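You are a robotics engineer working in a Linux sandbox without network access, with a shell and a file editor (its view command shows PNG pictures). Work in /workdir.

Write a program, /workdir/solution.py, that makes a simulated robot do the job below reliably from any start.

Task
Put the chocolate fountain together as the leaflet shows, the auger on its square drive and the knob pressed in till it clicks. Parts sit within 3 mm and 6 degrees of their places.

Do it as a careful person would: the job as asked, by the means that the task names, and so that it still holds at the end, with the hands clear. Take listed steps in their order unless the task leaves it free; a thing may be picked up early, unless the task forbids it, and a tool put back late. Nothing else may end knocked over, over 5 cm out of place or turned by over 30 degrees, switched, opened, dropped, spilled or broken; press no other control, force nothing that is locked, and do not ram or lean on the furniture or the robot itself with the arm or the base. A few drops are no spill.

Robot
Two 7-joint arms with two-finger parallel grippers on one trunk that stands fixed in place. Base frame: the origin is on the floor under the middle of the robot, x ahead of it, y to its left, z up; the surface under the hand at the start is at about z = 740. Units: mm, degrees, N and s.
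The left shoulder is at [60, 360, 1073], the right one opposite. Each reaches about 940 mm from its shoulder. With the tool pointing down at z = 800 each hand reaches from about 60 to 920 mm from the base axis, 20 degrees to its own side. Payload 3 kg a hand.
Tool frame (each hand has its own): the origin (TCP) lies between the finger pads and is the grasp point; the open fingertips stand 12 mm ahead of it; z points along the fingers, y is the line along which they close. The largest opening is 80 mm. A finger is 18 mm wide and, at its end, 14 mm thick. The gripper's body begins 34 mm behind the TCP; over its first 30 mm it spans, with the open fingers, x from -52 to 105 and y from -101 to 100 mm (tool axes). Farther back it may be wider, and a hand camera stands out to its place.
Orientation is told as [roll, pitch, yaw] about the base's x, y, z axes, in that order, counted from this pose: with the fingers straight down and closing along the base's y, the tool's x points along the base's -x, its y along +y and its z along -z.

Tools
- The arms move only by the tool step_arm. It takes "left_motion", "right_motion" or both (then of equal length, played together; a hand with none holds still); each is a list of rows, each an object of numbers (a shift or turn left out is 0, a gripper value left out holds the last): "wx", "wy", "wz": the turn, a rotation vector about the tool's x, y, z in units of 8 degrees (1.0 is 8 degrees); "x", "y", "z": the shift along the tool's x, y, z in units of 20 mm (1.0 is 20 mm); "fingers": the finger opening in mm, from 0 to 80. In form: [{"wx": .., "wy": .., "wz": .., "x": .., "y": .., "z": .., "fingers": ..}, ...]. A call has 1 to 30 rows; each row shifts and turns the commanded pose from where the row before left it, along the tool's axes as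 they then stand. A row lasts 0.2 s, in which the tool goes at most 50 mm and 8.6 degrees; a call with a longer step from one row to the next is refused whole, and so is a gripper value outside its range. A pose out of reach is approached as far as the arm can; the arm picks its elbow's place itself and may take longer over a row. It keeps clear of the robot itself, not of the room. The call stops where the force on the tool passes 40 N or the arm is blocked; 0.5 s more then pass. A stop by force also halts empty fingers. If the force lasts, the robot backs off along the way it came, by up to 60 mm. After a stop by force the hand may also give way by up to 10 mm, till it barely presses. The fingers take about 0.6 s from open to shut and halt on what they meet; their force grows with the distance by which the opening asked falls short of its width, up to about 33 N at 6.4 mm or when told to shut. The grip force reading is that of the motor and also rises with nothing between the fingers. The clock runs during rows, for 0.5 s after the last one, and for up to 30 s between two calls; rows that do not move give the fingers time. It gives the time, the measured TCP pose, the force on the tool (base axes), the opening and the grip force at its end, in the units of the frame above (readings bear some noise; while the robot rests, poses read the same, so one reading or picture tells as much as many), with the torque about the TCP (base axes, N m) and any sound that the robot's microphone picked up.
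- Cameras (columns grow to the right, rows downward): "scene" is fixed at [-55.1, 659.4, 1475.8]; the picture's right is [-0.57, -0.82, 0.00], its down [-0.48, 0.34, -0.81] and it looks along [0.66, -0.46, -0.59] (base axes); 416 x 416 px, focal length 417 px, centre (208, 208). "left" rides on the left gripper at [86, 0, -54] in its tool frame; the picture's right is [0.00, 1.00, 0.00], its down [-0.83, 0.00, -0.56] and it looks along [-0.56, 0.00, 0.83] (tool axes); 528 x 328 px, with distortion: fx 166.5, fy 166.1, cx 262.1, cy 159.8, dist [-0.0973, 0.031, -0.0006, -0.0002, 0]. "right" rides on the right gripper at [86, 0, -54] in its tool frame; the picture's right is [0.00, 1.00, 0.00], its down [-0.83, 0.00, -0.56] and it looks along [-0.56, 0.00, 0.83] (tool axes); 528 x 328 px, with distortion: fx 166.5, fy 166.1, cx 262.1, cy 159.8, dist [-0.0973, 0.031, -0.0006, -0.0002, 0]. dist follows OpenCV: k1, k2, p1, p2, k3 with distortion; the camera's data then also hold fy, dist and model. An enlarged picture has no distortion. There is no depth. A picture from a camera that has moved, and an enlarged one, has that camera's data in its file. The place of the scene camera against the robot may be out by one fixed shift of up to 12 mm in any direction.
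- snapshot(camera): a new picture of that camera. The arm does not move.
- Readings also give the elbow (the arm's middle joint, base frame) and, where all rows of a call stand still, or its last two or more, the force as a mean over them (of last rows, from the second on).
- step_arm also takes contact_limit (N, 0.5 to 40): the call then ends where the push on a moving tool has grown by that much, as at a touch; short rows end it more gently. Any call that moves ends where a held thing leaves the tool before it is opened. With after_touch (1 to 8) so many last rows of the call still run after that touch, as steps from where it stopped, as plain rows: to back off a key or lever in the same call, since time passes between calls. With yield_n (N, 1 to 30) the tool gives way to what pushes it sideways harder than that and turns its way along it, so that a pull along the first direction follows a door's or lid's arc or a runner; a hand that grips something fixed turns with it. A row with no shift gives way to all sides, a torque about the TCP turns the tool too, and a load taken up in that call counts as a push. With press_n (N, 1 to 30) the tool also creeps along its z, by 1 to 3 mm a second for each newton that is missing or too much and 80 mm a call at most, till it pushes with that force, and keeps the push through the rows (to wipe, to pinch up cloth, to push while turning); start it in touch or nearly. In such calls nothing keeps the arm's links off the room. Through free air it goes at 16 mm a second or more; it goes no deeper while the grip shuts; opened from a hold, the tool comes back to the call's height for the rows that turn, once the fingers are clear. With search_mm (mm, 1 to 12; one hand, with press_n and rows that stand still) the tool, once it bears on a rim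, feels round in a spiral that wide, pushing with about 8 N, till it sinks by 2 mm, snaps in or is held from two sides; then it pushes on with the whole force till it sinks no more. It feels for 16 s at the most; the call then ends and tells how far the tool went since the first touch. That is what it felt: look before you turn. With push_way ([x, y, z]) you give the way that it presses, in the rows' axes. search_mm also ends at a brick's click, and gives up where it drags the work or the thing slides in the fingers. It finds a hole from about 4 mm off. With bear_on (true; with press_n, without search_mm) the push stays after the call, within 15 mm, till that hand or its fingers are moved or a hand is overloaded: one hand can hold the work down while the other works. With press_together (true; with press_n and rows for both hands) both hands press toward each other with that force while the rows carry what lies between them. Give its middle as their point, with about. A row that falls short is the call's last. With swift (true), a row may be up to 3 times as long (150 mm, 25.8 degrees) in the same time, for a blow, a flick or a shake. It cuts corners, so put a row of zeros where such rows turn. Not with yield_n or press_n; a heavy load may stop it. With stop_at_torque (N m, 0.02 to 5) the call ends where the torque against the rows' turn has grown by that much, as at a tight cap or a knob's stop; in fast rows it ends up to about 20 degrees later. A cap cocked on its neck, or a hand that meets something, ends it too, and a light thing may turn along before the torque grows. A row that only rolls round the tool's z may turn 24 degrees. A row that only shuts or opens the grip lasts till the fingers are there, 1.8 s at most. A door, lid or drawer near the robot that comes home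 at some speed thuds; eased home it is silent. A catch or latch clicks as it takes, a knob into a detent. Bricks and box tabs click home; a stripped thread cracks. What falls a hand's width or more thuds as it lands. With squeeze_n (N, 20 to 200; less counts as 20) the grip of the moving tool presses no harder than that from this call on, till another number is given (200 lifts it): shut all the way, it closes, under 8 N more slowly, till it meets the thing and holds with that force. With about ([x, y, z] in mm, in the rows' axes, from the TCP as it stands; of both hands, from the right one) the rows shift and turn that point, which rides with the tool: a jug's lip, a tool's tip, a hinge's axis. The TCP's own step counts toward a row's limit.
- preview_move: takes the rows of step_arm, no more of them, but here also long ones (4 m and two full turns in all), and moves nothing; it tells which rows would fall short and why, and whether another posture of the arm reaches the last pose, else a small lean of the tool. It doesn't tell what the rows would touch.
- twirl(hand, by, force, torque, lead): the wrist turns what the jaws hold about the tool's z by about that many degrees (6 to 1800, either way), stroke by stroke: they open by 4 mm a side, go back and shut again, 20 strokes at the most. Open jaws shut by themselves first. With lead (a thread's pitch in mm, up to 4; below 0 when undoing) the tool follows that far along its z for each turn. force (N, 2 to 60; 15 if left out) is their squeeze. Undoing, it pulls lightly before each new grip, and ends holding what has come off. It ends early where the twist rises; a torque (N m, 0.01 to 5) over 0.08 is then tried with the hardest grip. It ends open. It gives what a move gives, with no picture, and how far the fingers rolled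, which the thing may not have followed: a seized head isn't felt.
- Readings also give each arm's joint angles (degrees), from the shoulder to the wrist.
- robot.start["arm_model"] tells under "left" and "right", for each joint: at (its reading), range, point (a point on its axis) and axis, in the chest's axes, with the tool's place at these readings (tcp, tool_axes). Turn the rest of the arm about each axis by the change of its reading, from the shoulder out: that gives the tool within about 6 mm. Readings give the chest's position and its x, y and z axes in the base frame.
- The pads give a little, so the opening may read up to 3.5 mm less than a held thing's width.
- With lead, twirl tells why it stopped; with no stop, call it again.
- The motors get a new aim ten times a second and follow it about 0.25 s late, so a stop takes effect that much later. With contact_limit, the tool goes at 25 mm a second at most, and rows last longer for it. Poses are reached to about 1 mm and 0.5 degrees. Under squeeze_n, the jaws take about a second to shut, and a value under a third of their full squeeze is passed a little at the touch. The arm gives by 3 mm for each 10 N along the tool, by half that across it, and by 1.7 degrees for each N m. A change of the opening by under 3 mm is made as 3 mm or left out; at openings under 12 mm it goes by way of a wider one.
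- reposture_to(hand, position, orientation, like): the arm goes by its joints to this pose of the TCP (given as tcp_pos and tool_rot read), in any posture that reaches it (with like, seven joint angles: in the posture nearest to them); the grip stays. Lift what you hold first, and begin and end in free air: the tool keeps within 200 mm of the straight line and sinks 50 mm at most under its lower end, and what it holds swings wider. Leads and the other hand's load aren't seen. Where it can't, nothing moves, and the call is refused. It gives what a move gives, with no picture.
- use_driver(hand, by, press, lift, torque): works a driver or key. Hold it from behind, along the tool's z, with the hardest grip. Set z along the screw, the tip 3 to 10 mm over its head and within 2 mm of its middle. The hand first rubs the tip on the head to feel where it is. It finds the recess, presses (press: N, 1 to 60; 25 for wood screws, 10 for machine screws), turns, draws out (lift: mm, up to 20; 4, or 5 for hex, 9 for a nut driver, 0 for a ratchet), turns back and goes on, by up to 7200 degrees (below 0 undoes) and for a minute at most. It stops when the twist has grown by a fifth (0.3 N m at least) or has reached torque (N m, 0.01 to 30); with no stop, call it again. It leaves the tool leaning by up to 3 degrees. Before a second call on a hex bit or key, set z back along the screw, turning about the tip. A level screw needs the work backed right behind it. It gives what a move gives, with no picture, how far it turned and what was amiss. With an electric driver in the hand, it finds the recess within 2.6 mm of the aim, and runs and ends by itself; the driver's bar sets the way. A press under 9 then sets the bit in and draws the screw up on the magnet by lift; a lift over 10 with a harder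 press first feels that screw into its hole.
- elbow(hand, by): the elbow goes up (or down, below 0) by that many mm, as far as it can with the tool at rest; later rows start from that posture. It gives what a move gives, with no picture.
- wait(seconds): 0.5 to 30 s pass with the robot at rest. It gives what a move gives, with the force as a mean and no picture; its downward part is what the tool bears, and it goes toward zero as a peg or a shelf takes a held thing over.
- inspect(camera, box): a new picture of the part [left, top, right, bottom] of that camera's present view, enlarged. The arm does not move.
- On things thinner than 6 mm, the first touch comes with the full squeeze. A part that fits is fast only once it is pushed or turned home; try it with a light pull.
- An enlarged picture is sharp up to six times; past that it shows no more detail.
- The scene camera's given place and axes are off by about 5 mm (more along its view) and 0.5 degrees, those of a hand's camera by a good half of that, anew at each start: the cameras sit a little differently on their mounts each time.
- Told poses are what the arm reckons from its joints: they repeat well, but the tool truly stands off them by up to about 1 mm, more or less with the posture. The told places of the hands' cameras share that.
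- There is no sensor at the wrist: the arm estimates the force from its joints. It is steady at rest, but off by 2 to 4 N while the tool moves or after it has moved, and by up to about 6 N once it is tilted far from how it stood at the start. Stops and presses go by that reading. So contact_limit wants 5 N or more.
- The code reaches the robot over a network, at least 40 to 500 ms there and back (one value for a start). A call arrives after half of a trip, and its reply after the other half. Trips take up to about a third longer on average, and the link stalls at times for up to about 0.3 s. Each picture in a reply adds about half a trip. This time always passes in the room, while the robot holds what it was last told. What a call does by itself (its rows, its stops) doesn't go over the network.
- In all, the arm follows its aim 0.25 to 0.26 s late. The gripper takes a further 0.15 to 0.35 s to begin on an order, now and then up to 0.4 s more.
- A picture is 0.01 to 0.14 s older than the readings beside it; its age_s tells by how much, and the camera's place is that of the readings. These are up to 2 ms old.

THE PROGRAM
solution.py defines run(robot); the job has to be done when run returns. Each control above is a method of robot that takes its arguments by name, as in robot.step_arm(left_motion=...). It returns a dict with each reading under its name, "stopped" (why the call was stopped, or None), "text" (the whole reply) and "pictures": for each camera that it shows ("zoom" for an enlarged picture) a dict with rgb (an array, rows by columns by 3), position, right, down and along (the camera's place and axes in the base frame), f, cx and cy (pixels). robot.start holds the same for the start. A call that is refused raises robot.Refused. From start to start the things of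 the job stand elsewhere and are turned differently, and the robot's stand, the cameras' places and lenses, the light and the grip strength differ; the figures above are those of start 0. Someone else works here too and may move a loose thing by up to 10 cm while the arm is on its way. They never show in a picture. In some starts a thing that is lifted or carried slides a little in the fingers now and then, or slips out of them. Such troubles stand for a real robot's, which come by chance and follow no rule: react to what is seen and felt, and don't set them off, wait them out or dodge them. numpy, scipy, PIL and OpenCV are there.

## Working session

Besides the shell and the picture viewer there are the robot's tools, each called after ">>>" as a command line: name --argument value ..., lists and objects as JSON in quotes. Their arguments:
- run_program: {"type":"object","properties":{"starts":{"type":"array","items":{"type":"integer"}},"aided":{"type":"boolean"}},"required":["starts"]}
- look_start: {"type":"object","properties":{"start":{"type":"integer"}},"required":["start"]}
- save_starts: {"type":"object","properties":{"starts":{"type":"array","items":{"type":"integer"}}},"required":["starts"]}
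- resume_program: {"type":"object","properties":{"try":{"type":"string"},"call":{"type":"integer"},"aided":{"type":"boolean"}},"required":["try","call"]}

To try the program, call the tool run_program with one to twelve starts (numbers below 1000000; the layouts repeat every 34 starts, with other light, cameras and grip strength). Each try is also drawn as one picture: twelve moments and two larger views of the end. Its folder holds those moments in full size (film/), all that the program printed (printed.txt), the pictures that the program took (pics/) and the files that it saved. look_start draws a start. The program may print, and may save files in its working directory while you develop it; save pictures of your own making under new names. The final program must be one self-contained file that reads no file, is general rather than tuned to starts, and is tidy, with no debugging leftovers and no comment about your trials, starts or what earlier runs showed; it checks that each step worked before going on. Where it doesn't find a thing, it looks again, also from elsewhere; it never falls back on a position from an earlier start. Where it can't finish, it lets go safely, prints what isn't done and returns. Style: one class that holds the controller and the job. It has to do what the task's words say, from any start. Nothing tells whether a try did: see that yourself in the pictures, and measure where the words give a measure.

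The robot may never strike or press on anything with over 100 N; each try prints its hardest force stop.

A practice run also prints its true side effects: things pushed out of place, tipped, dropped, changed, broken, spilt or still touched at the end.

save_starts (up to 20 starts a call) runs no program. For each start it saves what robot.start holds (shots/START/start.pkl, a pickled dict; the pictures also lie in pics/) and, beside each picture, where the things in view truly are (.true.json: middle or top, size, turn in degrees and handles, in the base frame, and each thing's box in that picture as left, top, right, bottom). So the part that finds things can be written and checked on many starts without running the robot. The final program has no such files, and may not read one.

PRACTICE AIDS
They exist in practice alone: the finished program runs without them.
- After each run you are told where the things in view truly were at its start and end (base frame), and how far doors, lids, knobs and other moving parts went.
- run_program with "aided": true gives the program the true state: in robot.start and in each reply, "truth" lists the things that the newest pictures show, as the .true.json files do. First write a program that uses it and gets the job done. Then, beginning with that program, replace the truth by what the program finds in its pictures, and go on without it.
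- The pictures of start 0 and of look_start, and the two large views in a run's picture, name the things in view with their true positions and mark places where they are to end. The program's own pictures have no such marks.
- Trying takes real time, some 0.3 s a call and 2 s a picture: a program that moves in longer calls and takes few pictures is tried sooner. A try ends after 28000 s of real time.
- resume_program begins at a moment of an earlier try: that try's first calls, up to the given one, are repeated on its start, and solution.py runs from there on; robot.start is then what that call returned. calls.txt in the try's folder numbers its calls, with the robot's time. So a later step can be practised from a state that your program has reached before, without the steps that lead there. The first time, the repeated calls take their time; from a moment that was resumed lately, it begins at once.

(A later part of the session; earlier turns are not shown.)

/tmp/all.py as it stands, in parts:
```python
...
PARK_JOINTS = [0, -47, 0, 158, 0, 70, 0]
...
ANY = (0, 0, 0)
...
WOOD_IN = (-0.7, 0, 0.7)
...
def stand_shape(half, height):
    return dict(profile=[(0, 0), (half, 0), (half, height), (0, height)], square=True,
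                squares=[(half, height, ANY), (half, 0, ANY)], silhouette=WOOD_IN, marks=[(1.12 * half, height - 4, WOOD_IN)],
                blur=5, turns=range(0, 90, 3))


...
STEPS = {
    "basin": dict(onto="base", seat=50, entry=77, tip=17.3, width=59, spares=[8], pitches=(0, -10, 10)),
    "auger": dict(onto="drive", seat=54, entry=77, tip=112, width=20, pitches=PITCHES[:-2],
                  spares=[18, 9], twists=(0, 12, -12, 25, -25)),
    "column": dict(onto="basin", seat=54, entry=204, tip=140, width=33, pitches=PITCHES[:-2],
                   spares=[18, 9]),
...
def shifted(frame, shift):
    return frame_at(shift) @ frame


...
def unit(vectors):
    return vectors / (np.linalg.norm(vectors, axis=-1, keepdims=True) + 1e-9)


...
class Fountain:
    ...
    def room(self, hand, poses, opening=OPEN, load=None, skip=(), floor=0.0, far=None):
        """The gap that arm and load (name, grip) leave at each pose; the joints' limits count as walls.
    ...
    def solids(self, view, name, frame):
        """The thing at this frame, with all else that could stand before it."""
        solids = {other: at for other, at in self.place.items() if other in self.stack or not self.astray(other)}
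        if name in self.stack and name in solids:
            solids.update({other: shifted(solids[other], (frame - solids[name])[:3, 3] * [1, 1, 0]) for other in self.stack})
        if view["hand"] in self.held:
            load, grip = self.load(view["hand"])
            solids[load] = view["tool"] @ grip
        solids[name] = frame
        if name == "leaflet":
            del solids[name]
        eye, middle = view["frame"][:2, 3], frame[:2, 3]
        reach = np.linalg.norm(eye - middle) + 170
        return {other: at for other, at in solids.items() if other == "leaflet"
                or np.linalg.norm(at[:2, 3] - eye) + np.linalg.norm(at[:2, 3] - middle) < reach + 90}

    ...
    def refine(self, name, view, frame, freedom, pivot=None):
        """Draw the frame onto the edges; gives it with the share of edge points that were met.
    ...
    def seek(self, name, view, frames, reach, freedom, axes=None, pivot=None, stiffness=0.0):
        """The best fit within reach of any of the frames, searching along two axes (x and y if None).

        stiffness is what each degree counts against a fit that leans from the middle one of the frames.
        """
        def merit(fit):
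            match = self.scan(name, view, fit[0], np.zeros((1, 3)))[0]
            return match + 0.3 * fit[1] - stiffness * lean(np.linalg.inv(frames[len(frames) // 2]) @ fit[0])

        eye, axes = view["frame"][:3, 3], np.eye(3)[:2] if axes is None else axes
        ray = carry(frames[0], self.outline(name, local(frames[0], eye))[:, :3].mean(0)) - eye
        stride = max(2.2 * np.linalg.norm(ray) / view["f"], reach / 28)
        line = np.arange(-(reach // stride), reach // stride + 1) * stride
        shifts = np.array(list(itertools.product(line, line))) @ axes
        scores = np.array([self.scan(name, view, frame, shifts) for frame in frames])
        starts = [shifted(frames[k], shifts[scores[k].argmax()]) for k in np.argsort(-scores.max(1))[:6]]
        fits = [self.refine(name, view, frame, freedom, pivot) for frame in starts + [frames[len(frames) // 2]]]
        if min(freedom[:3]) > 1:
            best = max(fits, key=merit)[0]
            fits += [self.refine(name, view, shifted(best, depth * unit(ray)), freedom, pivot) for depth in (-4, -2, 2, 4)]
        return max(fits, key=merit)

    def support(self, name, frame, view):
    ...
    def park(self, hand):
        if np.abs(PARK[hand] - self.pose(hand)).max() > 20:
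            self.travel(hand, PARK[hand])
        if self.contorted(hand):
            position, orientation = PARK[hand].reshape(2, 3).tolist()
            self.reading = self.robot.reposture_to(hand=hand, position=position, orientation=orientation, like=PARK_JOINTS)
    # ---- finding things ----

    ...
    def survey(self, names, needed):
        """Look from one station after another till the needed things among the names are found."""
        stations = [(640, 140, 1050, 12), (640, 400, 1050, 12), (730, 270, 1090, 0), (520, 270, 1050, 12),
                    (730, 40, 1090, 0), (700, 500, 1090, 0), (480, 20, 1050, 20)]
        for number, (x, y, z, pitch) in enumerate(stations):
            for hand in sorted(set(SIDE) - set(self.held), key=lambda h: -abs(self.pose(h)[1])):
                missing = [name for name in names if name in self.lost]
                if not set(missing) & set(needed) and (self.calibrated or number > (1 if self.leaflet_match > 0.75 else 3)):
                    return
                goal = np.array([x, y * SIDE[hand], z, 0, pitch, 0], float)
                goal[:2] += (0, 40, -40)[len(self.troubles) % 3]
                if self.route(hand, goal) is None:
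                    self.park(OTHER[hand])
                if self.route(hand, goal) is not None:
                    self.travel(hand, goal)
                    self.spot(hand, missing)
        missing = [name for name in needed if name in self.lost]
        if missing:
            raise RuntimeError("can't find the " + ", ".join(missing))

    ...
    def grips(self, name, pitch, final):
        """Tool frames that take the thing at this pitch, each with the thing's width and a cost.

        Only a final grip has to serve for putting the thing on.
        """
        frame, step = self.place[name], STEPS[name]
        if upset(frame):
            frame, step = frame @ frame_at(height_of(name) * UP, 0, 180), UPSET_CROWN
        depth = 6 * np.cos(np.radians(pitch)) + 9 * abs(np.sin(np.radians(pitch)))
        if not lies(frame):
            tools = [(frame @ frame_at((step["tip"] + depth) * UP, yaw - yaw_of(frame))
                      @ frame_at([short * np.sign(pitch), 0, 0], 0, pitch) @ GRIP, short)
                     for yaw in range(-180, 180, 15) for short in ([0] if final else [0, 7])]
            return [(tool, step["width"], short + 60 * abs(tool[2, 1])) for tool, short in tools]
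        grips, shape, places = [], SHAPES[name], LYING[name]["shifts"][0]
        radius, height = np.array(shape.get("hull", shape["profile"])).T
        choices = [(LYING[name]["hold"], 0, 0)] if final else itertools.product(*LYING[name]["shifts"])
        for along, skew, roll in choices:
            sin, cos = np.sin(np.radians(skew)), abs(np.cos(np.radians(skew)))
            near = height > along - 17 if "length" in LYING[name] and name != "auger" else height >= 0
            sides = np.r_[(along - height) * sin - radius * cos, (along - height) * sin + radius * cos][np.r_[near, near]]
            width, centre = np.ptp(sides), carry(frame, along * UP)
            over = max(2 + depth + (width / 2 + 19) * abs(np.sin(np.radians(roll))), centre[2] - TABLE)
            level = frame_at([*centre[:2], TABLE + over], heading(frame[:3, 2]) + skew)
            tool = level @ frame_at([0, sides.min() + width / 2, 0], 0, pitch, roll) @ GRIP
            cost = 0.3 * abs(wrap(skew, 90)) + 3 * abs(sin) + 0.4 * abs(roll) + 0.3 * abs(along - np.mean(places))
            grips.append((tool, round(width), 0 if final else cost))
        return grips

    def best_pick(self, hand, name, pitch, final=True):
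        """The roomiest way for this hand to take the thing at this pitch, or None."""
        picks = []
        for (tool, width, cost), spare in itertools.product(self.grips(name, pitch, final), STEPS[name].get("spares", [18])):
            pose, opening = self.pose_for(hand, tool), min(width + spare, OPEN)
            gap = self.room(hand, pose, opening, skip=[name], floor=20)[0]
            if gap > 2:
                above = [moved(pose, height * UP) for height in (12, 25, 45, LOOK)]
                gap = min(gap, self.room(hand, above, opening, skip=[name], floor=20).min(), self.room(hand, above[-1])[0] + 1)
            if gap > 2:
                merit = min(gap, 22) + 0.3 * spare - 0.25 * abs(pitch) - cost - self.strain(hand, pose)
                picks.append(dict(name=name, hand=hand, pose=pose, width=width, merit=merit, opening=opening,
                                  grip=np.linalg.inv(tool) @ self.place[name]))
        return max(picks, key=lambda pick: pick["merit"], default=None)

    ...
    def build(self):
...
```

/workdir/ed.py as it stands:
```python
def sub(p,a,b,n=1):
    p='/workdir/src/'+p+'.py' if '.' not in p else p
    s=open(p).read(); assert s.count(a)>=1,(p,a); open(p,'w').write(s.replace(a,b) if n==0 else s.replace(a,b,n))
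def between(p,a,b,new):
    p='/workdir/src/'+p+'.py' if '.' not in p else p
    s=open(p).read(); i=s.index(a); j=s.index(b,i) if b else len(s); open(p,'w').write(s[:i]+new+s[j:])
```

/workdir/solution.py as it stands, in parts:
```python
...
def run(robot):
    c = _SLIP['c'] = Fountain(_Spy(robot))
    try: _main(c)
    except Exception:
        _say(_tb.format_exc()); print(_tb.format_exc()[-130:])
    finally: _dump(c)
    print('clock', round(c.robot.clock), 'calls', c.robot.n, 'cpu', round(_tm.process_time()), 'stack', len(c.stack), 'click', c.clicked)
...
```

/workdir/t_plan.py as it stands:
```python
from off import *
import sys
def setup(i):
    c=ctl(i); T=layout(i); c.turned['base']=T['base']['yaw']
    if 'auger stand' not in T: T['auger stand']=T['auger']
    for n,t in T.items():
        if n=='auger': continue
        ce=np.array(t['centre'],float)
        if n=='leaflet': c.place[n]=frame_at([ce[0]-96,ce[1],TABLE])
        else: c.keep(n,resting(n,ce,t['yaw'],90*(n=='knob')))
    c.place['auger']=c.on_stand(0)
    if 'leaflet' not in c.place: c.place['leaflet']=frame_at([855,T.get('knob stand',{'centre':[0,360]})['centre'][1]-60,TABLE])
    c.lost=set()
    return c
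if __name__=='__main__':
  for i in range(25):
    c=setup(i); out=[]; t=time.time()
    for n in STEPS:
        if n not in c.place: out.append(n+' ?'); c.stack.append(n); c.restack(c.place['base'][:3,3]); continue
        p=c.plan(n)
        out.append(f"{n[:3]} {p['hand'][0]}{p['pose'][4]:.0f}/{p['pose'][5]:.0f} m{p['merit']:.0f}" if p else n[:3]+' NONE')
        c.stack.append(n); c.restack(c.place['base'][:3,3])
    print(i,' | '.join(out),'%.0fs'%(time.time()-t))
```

```bash
cd /workdir; cp -r src /tmp/src_pre_tidy; python3 - <<'E'
from ed import *
sub('a_head','''                squares=[(half, height, ANY), (half, 0, ANY)], silhouette=WOOD_IN, marks=[(1.12 * half, height - 4, WOOD_IN)],
                blur=5, turns=range(0, 90, 3))''','''                squares=[(half, height, ANY), (half, 0, ANY)], silhouette=WOOD_IN,
                marks=[(1.12 * half, height - 4, WOOD_IN)], blur=5, turns=range(0, 90, 3))''')
sub('c_vis','''            solids.update({other: shifted(solids[other], (frame - solids[name])[:3, 3] * [1, 1, 0]) for other in self.stack})
''','''            shift = (frame - solids[name])[:3, 3] * [1, 1, 0]
            solids.update({other: shifted(solids[other], shift) for other in self.stack})
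''')
sub('c_vis','''            fits += [self.refine(name, view, shifted(best, depth * unit(ray)), freedom, pivot) for depth in (-4, -2, 2, 4)]
''','''            fits += [self.refine(name, view, shifted(best, depth * unit(ray)), freedom, pivot)
                     for depth in (-4, -2, 2, 4)]
''')
sub('d_mot','''orientation=orientation, like=PARK_JOINTS)''','''orientation=orientation,
                                                   like=PARK_JOINTS)''')
sub('e_look','''                if not set(missing) & set(needed) and (self.calibrated or number > (1 if self.leaflet_match > 0.75 else 3)):
''','''                leaflet_known = self.calibrated or number > (1 if self.leaflet_match > 0.75 else 3)
                if leaflet_known and not set(missing) & set(needed):
''')
sub('f_plan','''            sides = np.r_[(along - height) * sin - radius * cos, (along - height) * sin + radius * cos][np.r_[near, near]]
''','''            sides = np.array([(along - height) * sin + side * radius * cos for side in (-1, 1)])[:, near]
''')
sub('f_plan','''        picks = []
        for (tool, width, cost), spare in itertools.product(self.grips(name, pitch, final), STEPS[name].get("spares", [18])):
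''','''        picks, spares = [], STEPS[name].get("spares", [18])
        for (tool, width, cost), spare in itertools.product(self.grips(name, pitch, final), spares):
''')
sub('f_plan','''                gap = min(gap, self.room(hand, above, opening, skip=[name], floor=20).min(), self.room(hand, above[-1])[0] + 1)
''','''                gap = min(gap, self.room(hand, above, opening, skip=[name], floor=20).min(),
                          self.room(hand, above[-1])[0] + 1)
''')
E
cat > final.sh <<'E'
#!/bin/bash
# final.sh : the self-contained program
cd /workdir; (cat src/*.py; printf '\n\ndef run(robot):\n    Fountain(robot).build()\n') > solution.py; python3 -c "import ast;ast.parse(open('solution.py').read())"
E
chmod +x final.sh; cat src/*.py > /tmp/all.py; awk 'length>120{print FILENAME":"FNR}' src/*.py; grep -n -B2 -A1 '# ----' /tmp/all.py | head -70; cat mock.py | head -80
```

```text
285-        self.troubles = np.empty((0, 6))
286-
287:    # ---- solids and free room ----
288-
--
408-        return np.r_[frame[:3, 3], angles[:2], middle + wrap(angles[2] - middle)]
409-
410:    # ---- pictures ----
411-
--
675-                for i, j in sorted(peaks, key=lambda peak: -best[tuple(peak)])]
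676-
677:    # ---- readings and moves ----
678-
--
851-            self.reading = self.robot.reposture_to(hand=hand, position=position, orientation=orientation,
852-                                                   like=PARK_JOINTS)
853:    # ---- finding things ----
854-
--
1102-            self.keep("base", frame)
1103-        return frame is not None
1104:    # ---- planning a grip ----
1105-
--
1231-
1232-
1233:    # ---- taking a part ----
1234-
--
1331-        self.pick(plan)
1332-
1333:    # ---- putting it on ----
1334-
--
1448-            raise RuntimeError("the knob didn't click")
1449-
1450:    # ---- the job ----
1451-
# logic-only mock of robot + world (perfect vision), for offline flow tests
from t_plan import *
import traceback
class Refused(Exception): pass
class Mock:
    Refused=Refused
    def __init__(s,i,seed=None,verbose=False):
        s.w=setup(i); s.w.lost=set(); s.W=s.w.place; s.rng=np.random.default_rng(seed); s.verbose=verbose
        if 'knob stand' not in s.W: s.W['knob stand']=resting('knob stand',middle_of('knob',s.W['knob'])+[-10,110,0],0)
        for n,p in (('column',[800,-330]),('middle tier',[860,-200]),('small tier',[640,-460]),('crown',[640,480]),('large tier',[470,-250])):
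            if n not in s.W: s.W[n]=resting(n,p,0)
        s.start=s.w.robot.start; s.r=dict(s.start); s.held={}; s.n=0; s.worst=(99,''); s.click=False; s.rows=0
        s.move_at=s.rng.choice(list(STEPS)+['base']) if seed is not None else None
        s.slip=s.rng.choice(list(STEPS)) if seed is not None else None
        s.events=[]; s.trigger=s.rng.uniform(120,260)
        if seed is not None and seed>=100: s.slip=['auger','column'][seed%2] if seed<200 else 'crown'
    def tool(s,h): return tool_frame(np.r_[s.r[h+'_tcp_pos'],s.r[h+'_tool_rot']])
    def on_axis(s,F): return np.linalg.norm((F-s.W['base'])[:2,3])<6
    def over(s,n,F):
        if s.on_axis(F) and lean(F)<10: return F[2,3]-TABLE-STEPS[n]['seat']
        if n=='auger' and lean(F)<10 and np.linalg.norm((F-s.W['auger stand'])[:2,3])<4: return F[2,3]-TABLE-22
        return Fountain.skin(n,F)[:,2].min()-TABLE
    def release(s,h,slip=False):
        n,g=s.held.pop(h); F=s.tool(h)@g
        if slip and n in LYING:
            for _ in range(500):
                G=spun(resting(n,middle_of(n,F)+np.r_[s.rng.uniform(-90,90,2),0],s.rng.uniform(0,360),s.rng.choice(tilts_of(n)[n!='knob':])),s.rng.uniform(0,360)); P=Fountain.skin(n,G)
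                if all(s.w.distance(o,f,P,'hull').min()>3 for o,f in s.W.items()): break
            s.W[n]=G
        elif s.on_axis(F): s.W[n]=frame_at([*s.W['base'][:2,3],TABLE+STEPS[n]['seat']],heading(F[:3,0])); s.w.stack.append(n)
        else: s.w.keep(n,F)
    def disturb(s,h):
        n=s.move_at
        if n is None or n not in s.W or n in s.w.stack[1:] or not s.c.calibrated>=set(SIDE): return
        n=s.w.pile(n)[0]
        if np.linalg.norm(s.tool(h)[:3,3]-s.W[n][:3,3])<s.trigger:
            for _ in range(200):
                d=np.r_[s.rng.uniform(-70,70,2),0]; P=Fountain.skin(n,shifted(s.W[n],d)); mine=s.w.stack if n=='base' else s.w.pile('auger') if n in s.w.pile('auger') else [n]
                if np.linalg.norm(d)>40 and all(s.w.distance(o,f,P,'hull').min()>5 for o,f in s.W.items() if o not in mine):
                    for o in mine:
                        if o in s.W: s.W[o]=shifted(s.W[o],d)
                    s.events.append(f'moved {n}'); break
            s.move_at=None
    def step_arm(s,contact_limit=None,**k):
        h='left' if 'left_motion' in k else 'right'; rows=k[h+'_motion']; s.n+=1; s.rows+=len(rows); assert 0<len(rows)<=30
        stopped=None; text=''; s.r=dict(s.r); poses=[]
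        for row in rows:
            d=np.array([row.get(a,0) for a in 'xyz'])*20; w=np.array([row.get('w'+a,0) for a in 'xyz'])*8
            assert np.linalg.norm(d)<=50 and np.linalg.norm(w)<=8.6,(d,w)
            D=np.eye(4); D[:3,3]=d; D[:3,:3]=Rotation.from_rotvec(w,degrees=True).as_matrix(); T=s.tool(h)@D
            if h in s.held:
                n,g=s.held[h]; F=T@g; low=-s.over(n,F)
                if low>0.01 and contact_limit: T=shifted(T,low*UP); stopped='touch'
                if n==s.slip and -low>30 and not s.on_axis(F): s.slip=None; s.release(h,True); s.events.append('slip %s %.0f'%(n,lean(s.W[n]))); s.r[h+'_grip_width']=3; stopped='the held thing left the tool'
            elif 'knob' in s.w.stack and s.r[h+'_grip_width']<5 and s.on_axis(T@frame_at([0,0,12])) is not None and T[2,3]<1008 and not s.click: s.click=True; text='heard: snap'
            s.r[h+'_tcp_pos']=T[:3,3]; s.r[h+'_tool_rot']=Rotation.from_matrix((T@DOWN)[:3,:3]).as_euler('xyz',degrees=True)
            p=np.r_[T[:3,3],s.r[h+'_tool_rot']]; p[5]=s.c.yaw[h]+wrap(p[5]-s.c.yaw[h]); poses.append(p)
            if 'fingers' in row:
                f=row['fingers']; assert 0<=f<=80
                if h in s.held and f>s.r[h+'_grip_width']: s.release(h)
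                elif f==0:
                    for n in STEPS:
                        if n in s.W and n not in s.w.stack:
                            q=local(T,Fountain.skin(n,s.W[n])); q=q[(abs(q[:,0])<12)&(abs(q[:,2]-3)<12)&(abs(q[:,1])<s.r[h+'_grip_width']/2)]
                            if len(q)>1: f=(40 if upset(s.W[n]) else STEPS[n]['width'])-1; s.held[h]=(n,np.linalg.inv(T)@s.W.pop(n)); break
                s.r[h+'_grip_width']=f
            if stopped: break
        if not contact_limit and len(rows)>4:
            o=OTHER[h]; g=s.w.room(h,poses,s.r[h+'_grip_width'],s.held.get(h),floor=10,far=s.c.pose(o)); 
            if g.min()<s.worst[0] and np.ptp(np.array(poses)[:,:2],axis=0).max()>20: s.worst=(round(float(g.min()),1),s.n)
        s.disturb(h)
        s.r.update(stopped=stopped,text=text); s.r[h+'_elbow']=[0,0,2000]
        if s.verbose: print(s.n,h[0],len(rows),poses[-1].round(),round(s.r[h+'_grip_width']),stopped or '')
        return s.r
class Sim(Fountain):
    def true(s,name):
        m=s.robot
        if name=='drive': return m.W['base']
        for h,(n,g) in m.held.items():
            if n==name: return m.tool(h)@g
```

```bash
cd /workdir; python3 - <<'E'
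import glob
# every section file: no leading blank, ends with exactly one blank line between files
fs=sorted(glob.glob('src/*.py'))
for k,f in enumerate(fs):
    s=open(f).read().strip('\n')
    tail='\n' if k==len(fs)-1 else '\n\n\n' if k==0 and False else '\n\n'
    open(f,'w').write(s+tail)
E
cat src/*.py > /tmp/all.py; grep -n -B2 -A1 '# ----' /tmp/all.py | grep -c . ; tail -5 src/a_head.py; head -3 src/b_geom.py; python3 - <<'E'
import re
s=open('/tmp/all.py').read()
for m in re.finditer(r'\n\n\n+(    \S.*)',s): print('double blank before',m.group(1))
for m in re.finditer(r'[^\n]\n(    # ----.*)',s): print('no blank before',m.group(1))
E
cd /workdir; ./build.sh; OMP_NUM_THREADS=1 timeout 550 python3 mock.py "[(0,None),(5,3)]" 2>&1 | tail
```

```text
39
        self.clicked = False
        self.proof = {}
        self.stack = ["base"]
        self.troubles = np.empty((0, 6))

    # ---- solids and free room ----

    def field(self, name, kind):
0/None OK  calls 159 rows 1140 gap (13.7, 29) 37s  
5/3 OK  calls 171 rows 1194 gap (22.0, 86) 46s ['slip basin 0', 'moved knob'] the basin slipped out of the fingers; the knob isn't where it was
```

>>> run_program --starts '[108,109,110,111,112,113,114,115,116,117,118,119]' --aided true

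```text
start 108: the program ran to its end; ended at 504 s after 290 calls; force stops 0; side effects: none; picture: runs/029_start108/film.png
truly, at the start (base frame, mm): fountain base middle [694.0, -59.0, 778.0], turned -89.0 degrees; fountain basin middle [584.0, 173.0, 757.0], turned 103.0 degrees; auger middle [844.0, 14.0, 837.0], turned -100.0 degrees; fountain column middle [727.0, -213.0, 824.0], turned 3.0 degrees; large fountain tier middle [504.0, -129.0, 756.0], turned 103.0 degrees; middle fountain tier middle [873.0, -338.0, 756.0], turned 21.0 degrees; small fountain tier middle [605.0, -375.0, 756.0], turned -131.0 degrees; fountain crown middle [828.0, 205.0, 753.0], turned 43.0 degrees; crown knob middle [818.0, 343.0, 751.0], turned -170.0 degrees; knob stand middle [815.0, 295.0, 750.0], turned -90.0 degrees
truly, at the end (base frame, mm): fountain base middle [694.0, -59.0, 778.0], turned -89.0 degrees; fountain basin middle [694.0, -59.0, 807.0], turned 87.0 degrees; auger middle [694.0, -59.0, 869.0], turned -179.0 degrees; fountain column middle [694.0, -59.0, 878.0], turned 18.0 degrees; large fountain tier middle [694.0, -58.0, 850.0], turned 27.0 degrees; middle fountain tier middle [694.0, -59.0, 888.0], turned 51.0 degrees; small fountain tier middle [694.0, -58.0, 924.0], turned -173.0 degrees; fountain crown middle [694.0, -58.0, 966.0], turned 52.0 degrees; crown knob middle [694.0, -58.0, 977.0], turned 125.0 degrees
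Trouble: can't make out the large tier in the fingers
Trouble: can't make out the large tier in the fingers
The fountain is put together.
clock 504 calls 290 cpu 75 stack 9 click True

start 109: the program ran to its end; ended at 479 s after 289 calls; force stops 0; side effects: none; picture: runs/029_start109/film.png
truly, at the start (base frame, mm): fountain base middle [646.0, 41.0, 778.0], turned 5.0 degrees; fountain basin middle [530.0, 282.0, 757.0], turned 65.0 degrees; auger middle [796.0, 169.0, 837.0], turned -98.0 degrees; fountain column middle [761.0, -112.0, 824.0], turned -103.0 degrees; large fountain tier middle [543.0, -157.0, 756.0], turned -91.0 degrees; middle fountain tier middle [804.0, -230.0, 756.0], turned -12.0 degrees; small fountain tier middle [872.0, -30.0, 756.0], turned 68.0 degrees; fountain crown middle [804.0, 309.0, 753.0], turned -103.0 degrees; crown knob middle [724.0, 227.0, 751.0], turned 2.0 degrees; auger stand middle [796.0, 169.0, 761.0], turned -98.0 degrees; knob stand middle [765.0, 395.0, 750.0], turned -90.0 degrees
truly, at the end (base frame, mm): fountain base middle [646.0, 41.0, 778.0], turned 5.0 degrees; fountain basin middle [646.0, 40.0, 807.0], turned 49.0 degrees; fountain column middle [646.0, 40.0, 878.0], turned -89.0 degrees; large fountain tier middle [646.0, 39.0, 850.0], turned -71.0 degrees; middle fountain tier middle [647.0, 39.0, 888.0], turned -1.0 degrees; small fountain tier middle [646.0, 40.0, 924.0], turned 113.0 degrees; fountain crown middle [647.0, 40.0, 966.0], turned -105.0 degrees; crown knob middle [647.0, 40.0, 977.0], turned 153.0 degrees
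Trouble: the knob slipped out of the fingers
The fountain is put together.
clock 479 calls 289 cpu 81 stack 9 click True

start 110: the program ran to its end; ended at 1325 s after 879 calls; force stops 0; side effects: none; picture: runs/029_start110/film.png
truly, at the start (base frame, mm): fountain base middle [559.0, 0.0, 778.0], turned 150.0 degrees; fountain basin middle [575.0, 217.0, 757.0], turned -178.0 degrees; auger middle [788.0, 130.0, 837.0], turned -94.0 degrees; fountain column middle [744.0, 25.0, 824.0], turned 52.0 degrees; large fountain tier middle [582.0, -208.0, 756.0], turned -18.0 degrees; middle fountain tier middle [806.0, -292.0, 756.0], turned 135.0 degrees; small fountain tier middle [530.0, -366.0, 756.0], turned 101.0 degrees; fountain crown middle [716.0, 230.0, 753.0], turned 0.0 degrees; crown knob middle [661.0, 344.0, 751.0], turned -96.0 degrees; auger stand middle [788.0, 130.0, 761.0], turned -94.0 degrees; knob stand middle [765.0, 345.0, 750.0], turned -90.0 degrees; leaflet middle [947.0, 284.0, 873.0], turned -91.0 degrees
truly, at the end (base frame, mm): fountain base middle [647.0, -49.0, 778.0], turned 151.0 degrees; fountain basin middle [647.0, -50.0, 807.0], turned 122.0 degrees; fountain column middle [647.0, -50.0, 878.0], turned 158.0 degrees; large fountain tier middle [647.0, -50.0, 850.0], turned -26.0 degrees; middle fountain tier middle [647.0, -51.0, 888.0], turned 161.0 degrees; small fountain tier middle [648.0, -51.0, 924.0], turned 152.0 degrees; fountain crown middle [647.0, -51.0, 966.0], turned -15.0 degrees; crown knob middle [839.0, 107.0, 751.0], turned -1.0 degrees
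MOVED base call 30
MOVED base call 32
Trouble: the right camera's views of the base disagree
Trouble: the small tier slipped out of the fingers
Trouble: the knob slipped out of the fingers
Trouble: the knob isn't where it was
Trouble: can't find the knob
Trouble: the knob isn't where it was
Trouble: the knob isn't where it was
Trouble: the knob isn't where it was
Trouble: the knob isn't where it was
Trouble: the knob isn't where it was
Trouble: can't find the knob
Trouble: the knob isn't where it was
Not done: knob not in place.
clock 1325 calls 879 cpu 513 stack 8 click False

start 111: the program ran to its end; ended at 1609 s after 1084 calls; force stops 0; side effects: none; picture: runs/029_start111/film.png
truly, at the start (base frame, mm): fountain base middle [502.0, 128.0, 778.0], turned 149.0 degrees; fountain basin middle [611.0, 380.0, 757.0], turned 96.0 degrees; auger middle [721.0, 195.0, 837.0], turned -93.0 degrees; fountain column middle [615.0, -211.0, 824.0], turned -91.0 degrees; large fountain tier middle [485.0, -94.0, 756.0], turned -5.0 degrees; middle fountain tier middle [778.0, -34.0, 756.0], turned 5.0 degrees; small fountain tier middle [594.0, -332.0, 756.0], turned -88.0 degrees; fountain crown middle [802.0, 96.0, 753.0], turned 59.0 degrees; crown knob middle [811.0, 363.0, 751.0], turned 159.0 degrees; auger stand middle [721.0, 195.0, 761.0], turned -93.0 degrees; knob stand middle [765.0, 445.0, 750.0], turned -90.0 degrees; leaflet middle [954.0, 370.0, 873.0], turned -90.0 degrees
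truly, at the end (base frame, mm): fountain base middle [502.0, 128.0, 778.0], turned 149.0 degrees; fountain basin middle [502.0, 128.0, 807.0], turned 67.0 degrees; auger middle [502.0, 128.0, 869.0], turned -121.0 degrees; fountain column middle [501.0, 128.0, 878.0], turned -29.0 degrees; large fountain tier middle [501.0, 128.0, 880.0], turned 26.0 degrees; middle fountain tier middle [778.0, -34.0, 756.0], turned 5.0 degrees; small fountain tier middle [594.0, -332.0, 756.0], turned -88.0 degrees; fountain crown middle [802.0, 96.0, 753.0], turned 59.0 degrees; crown knob middle [811.0, 363.0, 751.0], turned 159.0 degrees
Trouble: the column slipped out of the fingers
Trouble: the large tier slipped out of the fingers
Trouble: the large tier isn't where it was
Trouble: the large tier isn't seen to sit home
Trouble: can't find the large tier
Trouble: can't find the large tier
Trouble: can't find the large tier
Trouble: can't find the large tier
Trouble: can't find the large tier
Trouble: can't find the large tier
Trouble: can't find the large tier
Not done: large tier, middle tier, small tier, crown, knob not in place.
clock 1609 calls 1084 cpu 486 stack 4 click False

start 112: the program ran to its end; ended at 454 s after 277 calls; force stops 0; side effects: none; picture: runs/029_start112/film.png
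truly, at the start (base frame, mm): fountain base middle [630.0, -70.0, 778.0], turned -176.0 degrees; fountain basin middle [501.0, 187.0, 757.0], turned -6.0 degrees; auger middle [769.0, 93.0, 837.0], turned -103.0 degrees; fountain column middle [773.0, -95.0, 824.0], turned -103.0 degrees; large fountain tier middle [593.0, -301.0, 756.0], turned -88.0 degrees; middle fountain tier middle [879.0, -334.0, 756.0], turned 12.0 degrees; small fountain tier middle [722.0, -460.0, 756.0], turned -150.0 degrees; fountain crown middle [797.0, 206.0, 753.0], turned 168.0 degrees; crown knob middle [704.0, 202.0, 751.0], turned 163.0 degrees; auger stand middle [769.0, 93.0, 761.0], turned -103.0 degrees; knob stand middle [765.0, 295.0, 750.0], turned -90.0 degrees
truly, at the end (base frame, mm): fountain base middle [630.0, -70.0, 778.0], turned -176.0 degrees; fountain basin middle [629.0, -69.0, 807.0], turned -21.0 degrees; auger middle [629.0, -69.0, 869.0], turned -86.0 degrees; fountain column middle [628.0, -69.0, 878.0], turned -88.0 degrees; large fountain tier middle [628.0, -69.0, 850.0], turned -67.0 degrees; middle fountain tier middle [628.0, -68.0, 888.0], turned 57.0 degrees; small fountain tier middle [628.0, -69.0, 924.0], turned -105.0 degrees; fountain crown middle [629.0, -68.0, 966.0], turned -177.0 degrees; crown knob middle [629.0, -68.0, 977.0], turned 77.0 degrees
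The fountain is put together.
clock 454 calls 277 cpu 82 stack 9 click True

start 113: the program ran to its end; ended at 555 s after 322 calls; force stops 0; side effects: none; picture: runs/029_start113/film.png
truly, at the start (base frame, mm): fountain base middle [513.0, 119.0, 778.0], turned -11.0 degrees; fountain basin middle [470.0, 372.0, 757.0], turned 26.0 degrees; auger middle [793.0, 232.0, 837.0], turned -81.0 degrees; fountain column middle [670.0, 247.0, 824.0], turned 129.0 degrees; large fountain tier middle [723.0, 51.0, 756.0], turned -158.0 degrees; middle fountain tier middle [880.0, -139.0, 756.0], turned 163.0 degrees; small fountain tier middle [566.0, -140.0, 756.0], turned -126.0 degrees; fountain crown middle [725.0, 334.0, 753.0], turned 13.0 degrees; crown knob middle [713.0, 544.0, 751.0], turned -39.0 degrees; knob stand middle [679.0, 489.0, 750.0], turned -70.0 degrees; auger stand middle [793.0, 232.0, 761.0], turned -81.0 degrees
truly, at the end (base frame, mm): fountain base middle [466.0, 80.0, 778.0], turned -2.0 degrees; fountain basin middle [465.0, 79.0, 807.0], turned -4.0 degrees; auger middle [465.0, 79.0, 869.0], turned -92.0 degrees; fountain column middle [465.0, 79.0, 878.0], turned 115.0 degrees; large fountain tier middle [464.0, 79.0, 850.0], turned -159.0 degrees; middle fountain tier middle [464.0, 79.0, 888.0], turned 29.0 degrees; small fountain tier middle [465.0, 79.0, 924.0], turned -114.0 degrees; fountain crown middle [464.0, 79.0, 966.0], turned 14.0 degrees; crown knob middle [464.0, 79.0, 977.0], turned 99.0 degrees
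MOVED base call 40
MOVED base call 41
Trouble: the right camera's views of the base disagree
The fountain is put together.
clock 555 calls 322 cpu 81 stack 9 click True

start 114: the program ran to its end; ended at 508 s after 333 calls; force stops 0; side effects: none; picture: runs/029_start114/film.png
truly, at the start (base frame, mm): fountain base middle [546.0, 214.0, 778.0], turned -170.0 degrees; fountain basin middle [480.0, 459.0, 757.0], turned 18.0 degrees; auger middle [702.0, 264.0, 837.0], turned -76.0 degrees; fountain column middle [932.0, 123.0, 824.0], turned -21.0 degrees; large fountain tier middle [613.0, 4.0, 756.0], turned 100.0 degrees; middle fountain tier middle [792.0, 31.0, 756.0], turned -119.0 degrees; small fountain tier middle [582.0, -211.0, 756.0], turned -165.0 degrees; fountain crown middle [774.0, 164.0, 753.0], turned -171.0 degrees; crown knob middle [802.0, 230.0, 751.0], turned -179.0 degrees; auger stand middle [702.0, 264.0, 761.0], turned -76.0 degrees
truly, at the end (base frame, mm): fountain base middle [546.0, 214.0, 778.0], turned -170.0 degrees; fountain basin middle [546.0, 214.0, 807.0], turned -9.0 degrees; fountain column middle [546.0, 214.0, 878.0], turned -67.0 degrees; large fountain tier middle [545.0, 215.0, 850.0], turned 109.0 degrees; middle fountain tier middle [545.0, 215.0, 888.0], turned 178.0 degrees; small fountain tier middle [546.0, 214.0, 924.0], turned 135.0 degrees; fountain crown middle [546.0, 214.0, 966.0], turned 114.0 degrees; crown knob middle [546.0, 214.0, 977.0], turned -43.0 degrees
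Trouble: the small tier isn't where it was
Trouble: the small tier slipped out of the fingers
The fountain is put together.
clock 508 calls 333 cpu 82 stack 9 click True

start 115: the program ran to its end; ended at 1400 s after 1224 calls; force stops 0; side effects: none; picture: runs/029_start115/film.png
truly, at the start (base frame, mm): fountain base middle [581.0, -47.0, 778.0], turned 180.0 degrees; fountain basin middle [643.0, 255.0, 757.0], turned -156.0 degrees; auger middle [772.0, 51.0, 837.0], turned -56.0 degrees; fountain column middle [858.0, -73.0, 824.0], turned -58.0 degrees; large fountain tier middle [693.0, -231.0, 756.0], turned 70.0 degrees; middle fountain tier middle [894.0, -441.0, 756.0], turned -44.0 degrees; small fountain tier middle [601.0, -444.0, 756.0], turned 153.0 degrees; fountain crown middle [793.0, 437.0, 753.0], turned 110.0 degrees; crown knob middle [671.0, 81.0, 751.0], turned -53.0 degrees; auger stand middle [772.0, 51.0, 761.0], turned -56.0 degrees; knob stand middle [815.0, 295.0, 750.0], turned -90.0 degrees; leaflet middle [996.0, 220.0, 873.0], turned -91.0 degrees
truly, at the end (base frame, mm): fountain base middle [581.0, -47.0, 778.0], turned 180.0 degrees; fountain basin middle [581.0, -47.0, 807.0], turned 174.0 degrees; fountain column middle [582.0, -47.0, 878.0], turned 0.0 degrees; large fountain tier middle [581.0, -46.0, 850.0], turned 93.0 degrees; middle fountain tier middle [581.0, -46.0, 888.0], turned 61.0 degrees; small fountain tier middle [595.0, -302.0, 756.0], turned 22.0 degrees; fountain crown middle [793.0, 437.0, 753.0], turned 110.0 degrees; crown knob middle [671.0, 81.0, 751.0], turned -53.0 degrees
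Trouble: the auger slipped out of the fingers
Trouble: the small tier slipped out of the fingers
Trouble: the small tier isn't where it was
Trouble: can't find the small tier
Trouble: can't find the small tier
Trouble: can't find the small tier
Trouble: can't find the small tier
Trouble: the small tier isn't where it was
Trouble: the small tier isn't where it was
Trouble: can't find the small tier
Trouble: can't find the small tier
Not done: small tier, crown, knob not in place.
clock 1400 calls 1224 cpu 603 stack 6 click False

start 116: the program ran to its end; ended at 519 s after 305 calls; force stops 0; side effects: none; picture: runs/029_start116/film.png
truly, at the start (base frame, mm): fountain base middle [612.0, -2.0, 778.0], turned -92.0 degrees; fountain basin middle [622.0, 206.0, 757.0], turned 87.0 degrees; auger middle [783.0, 138.0, 837.0], turned -101.0 degrees; fountain column middle [755.0, -128.0, 824.0], turned -137.0 degrees; large fountain tier middle [529.0, -185.0, 756.0], turned -81.0 degrees; middle fountain tier middle [894.0, -247.0, 756.0], turned 97.0 degrees; small fountain tier middle [571.0, -336.0, 756.0], turned 166.0 degrees; fountain crown middle [760.0, -35.0, 753.0], turned 41.0 degrees; crown knob middle [785.0, 439.0, 751.0], turned 3.0 degrees; auger stand middle [783.0, 138.0, 761.0], turned -101.0 degrees; knob stand middle [769.0, 385.0, 750.0], turned -54.0 degrees; leaflet middle [954.0, 270.0, 873.0], turned -90.0 degrees
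truly, at the end (base frame, mm): fountain base middle [612.0, -2.0, 778.0], turned -92.0 degrees; fountain basin middle [612.0, -3.0, 807.0], turned 73.0 degrees; auger middle [612.0, -2.0, 869.0], turned -92.0 degrees; fountain column middle [612.0, -3.0, 878.0], turned -115.0 degrees; large fountain tier middle [611.0, -3.0, 850.0], turned -44.0 degrees; middle fountain tier middle [611.0, -3.0, 888.0], turned 65.0 degrees; small fountain tier middle [611.0, -3.0, 924.0], turned -162.0 degrees; fountain crown middle [612.0, -2.0, 966.0], turned 118.0 degrees; crown knob middle [612.0, -2.0, 977.0], turned 123.0 degrees
Trouble: the crown slipped out of the fingers
The fountain is put together.
clock 519 calls 305 cpu 85 stack 9 click True

start 117: the program ran to its end; ended at 441 s after 278 calls; force stops 0; side effects: none; picture: runs/029_start117/film.png
truly, at the start (base frame, mm): fountain base middle [591.0, -51.0, 778.0], turned -170.0 degrees; fountain basin middle [594.0, 157.0, 757.0], turned -95.0 degrees; auger middle [769.0, 141.0, 837.0], turned -111.0 degrees; fountain column middle [892.0, -157.0, 824.0], turned 30.0 degrees; large fountain tier middle [609.0, -244.0, 756.0], turned -74.0 degrees; middle fountain tier middle [800.0, -370.0, 756.0], turned -50.0 degrees; small fountain tier middle [595.0, -452.0, 756.0], turned -32.0 degrees; fountain crown middle [778.0, -65.0, 753.0], turned -73.0 degrees; crown knob middle [689.0, 294.0, 751.0], turned 64.0 degrees; auger stand middle [769.0, 141.0, 761.0], turned -111.0 degrees; knob stand middle [765.0, 295.0, 750.0], turned -90.0 degrees; leaflet middle [951.0, 235.0, 873.0], turned -89.0 degrees
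truly, at the end (base frame, mm): fountain base middle [591.0, -51.0, 778.0], turned -170.0 degrees; fountain basin middle [591.0, -52.0, 807.0], turned -110.0 degrees; auger middle [591.0, -51.0, 869.0], turned -170.0 degrees; fountain column middle [591.0, -52.0, 878.0], turned 14.0 degrees; large fountain tier middle [591.0, -52.0, 850.0], turned -10.0 degrees; middle fountain tier middle [591.0, -52.0, 888.0], turned -20.0 degrees; small fountain tier middle [590.0, -52.0, 924.0], turned 14.0 degrees; fountain crown middle [591.0, -52.0, 966.0], turned 62.0 degrees; crown knob middle [591.0, -52.0, 977.0], turned 85.0 degrees
The fountain is put together.
clock 441 calls 278 cpu 52 stack 9 click True

start 118: the program ran to its end; ended at 474 s after 299 calls; force stops 0; side effects: none; picture: runs/029_start118/film.png
truly, at the start (base frame, mm): fountain base middle [560.0, 143.0, 778.0], turned 168.0 degrees; fountain basin middle [530.0, 391.0, 757.0], turned 21.0 degrees; auger middle [764.0, 307.0, 837.0], turned -113.0 degrees; fountain column middle [727.0, 97.0, 824.0], turned 6.0 degrees; large fountain tier middle [526.0, -64.0, 756.0], turned -90.0 degrees; middle fountain tier middle [870.0, -78.0, 756.0], turned 52.0 degrees; small fountain tier middle [446.0, -264.0, 756.0], turned -33.0 degrees; fountain crown middle [839.0, 60.0, 753.0], turned -116.0 degrees; crown knob middle [712.0, 173.0, 751.0], turned -171.0 degrees; auger stand middle [764.0, 307.0, 761.0], turned -113.0 degrees; knob stand middle [765.0, 445.0, 750.0], turned -90.0 degrees
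truly, at the end (base frame, mm): fountain base middle [560.0, 143.0, 778.0], turned 168.0 degrees; fountain basin middle [559.0, 143.0, 807.0], turned -9.0 degrees; fountain column middle [559.0, 144.0, 878.0], turned -9.0 degrees; large fountain tier middle [559.0, 143.0, 850.0], turned -77.0 degrees; middle fountain tier middle [558.0, 144.0, 888.0], turned 157.0 degrees; small fountain tier middle [558.0, 143.0, 924.0], turned 16.0 degrees; fountain crown middle [559.0, 144.0, 966.0], turned 3.0 degrees; crown knob middle [559.0, 144.0, 977.0], turned 71.0 degrees
Trouble: the small tier slipped out of the fingers
The fountain is put together.
clock 474 calls 299 cpu 73 stack 9 click True

start 119: the program ran to its end; ended at 460 s after 284 calls; force stops 0; side effects: none; picture: runs/029_start119/film.png
truly, at the start (base frame, mm): fountain base middle [610.0, 110.0, 778.0], turned -123.0 degrees; fountain basin middle [561.0, 361.0, 757.0], turned -128.0 degrees; auger middle [794.0, 192.0, 837.0], turned -81.0 degrees; fountain column middle [874.0, 60.0, 824.0], turned -69.0 degrees; large fountain tier middle [567.0, -107.0, 756.0], turned -96.0 degrees; middle fountain tier middle [856.0, -119.0, 756.0], turned -8.0 degrees; small fountain tier middle [720.0, -258.0, 756.0], turned 88.0 degrees; fountain crown middle [774.0, 19.0, 753.0], turned -62.0 degrees; crown knob middle [824.0, 310.0, 751.0], turned 146.0 degrees; auger stand middle [794.0, 192.0, 761.0], turned -81.0 degrees; knob stand middle [765.0, 445.0, 750.0], turned -90.0 degrees
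truly, at the end (base frame, mm): fountain base middle [610.0, 110.0, 778.0], turned -123.0 degrees; fountain basin middle [610.0, 110.0, 807.0], turned -157.0 degrees; auger middle [610.0, 110.0, 869.0], turned -124.0 degrees; fountain column middle [609.0, 109.0, 878.0], turned -113.0 degrees; large fountain tier middle [609.0, 110.0, 850.0], turned -14.0 degrees; middle fountain tier middle [609.0, 110.0, 888.0], turned 34.0 degrees; small fountain tier middle [608.0, 110.0, 924.0], turned 113.0 degrees; fountain crown middle [609.0, 110.0, 966.0], turned -152.0 degrees; crown knob middle [609.0, 110.0, 977.0], turned -92.0 degrees
The fountain is put together.
clock 460 calls 284 cpu 72 stack 9 click True
```

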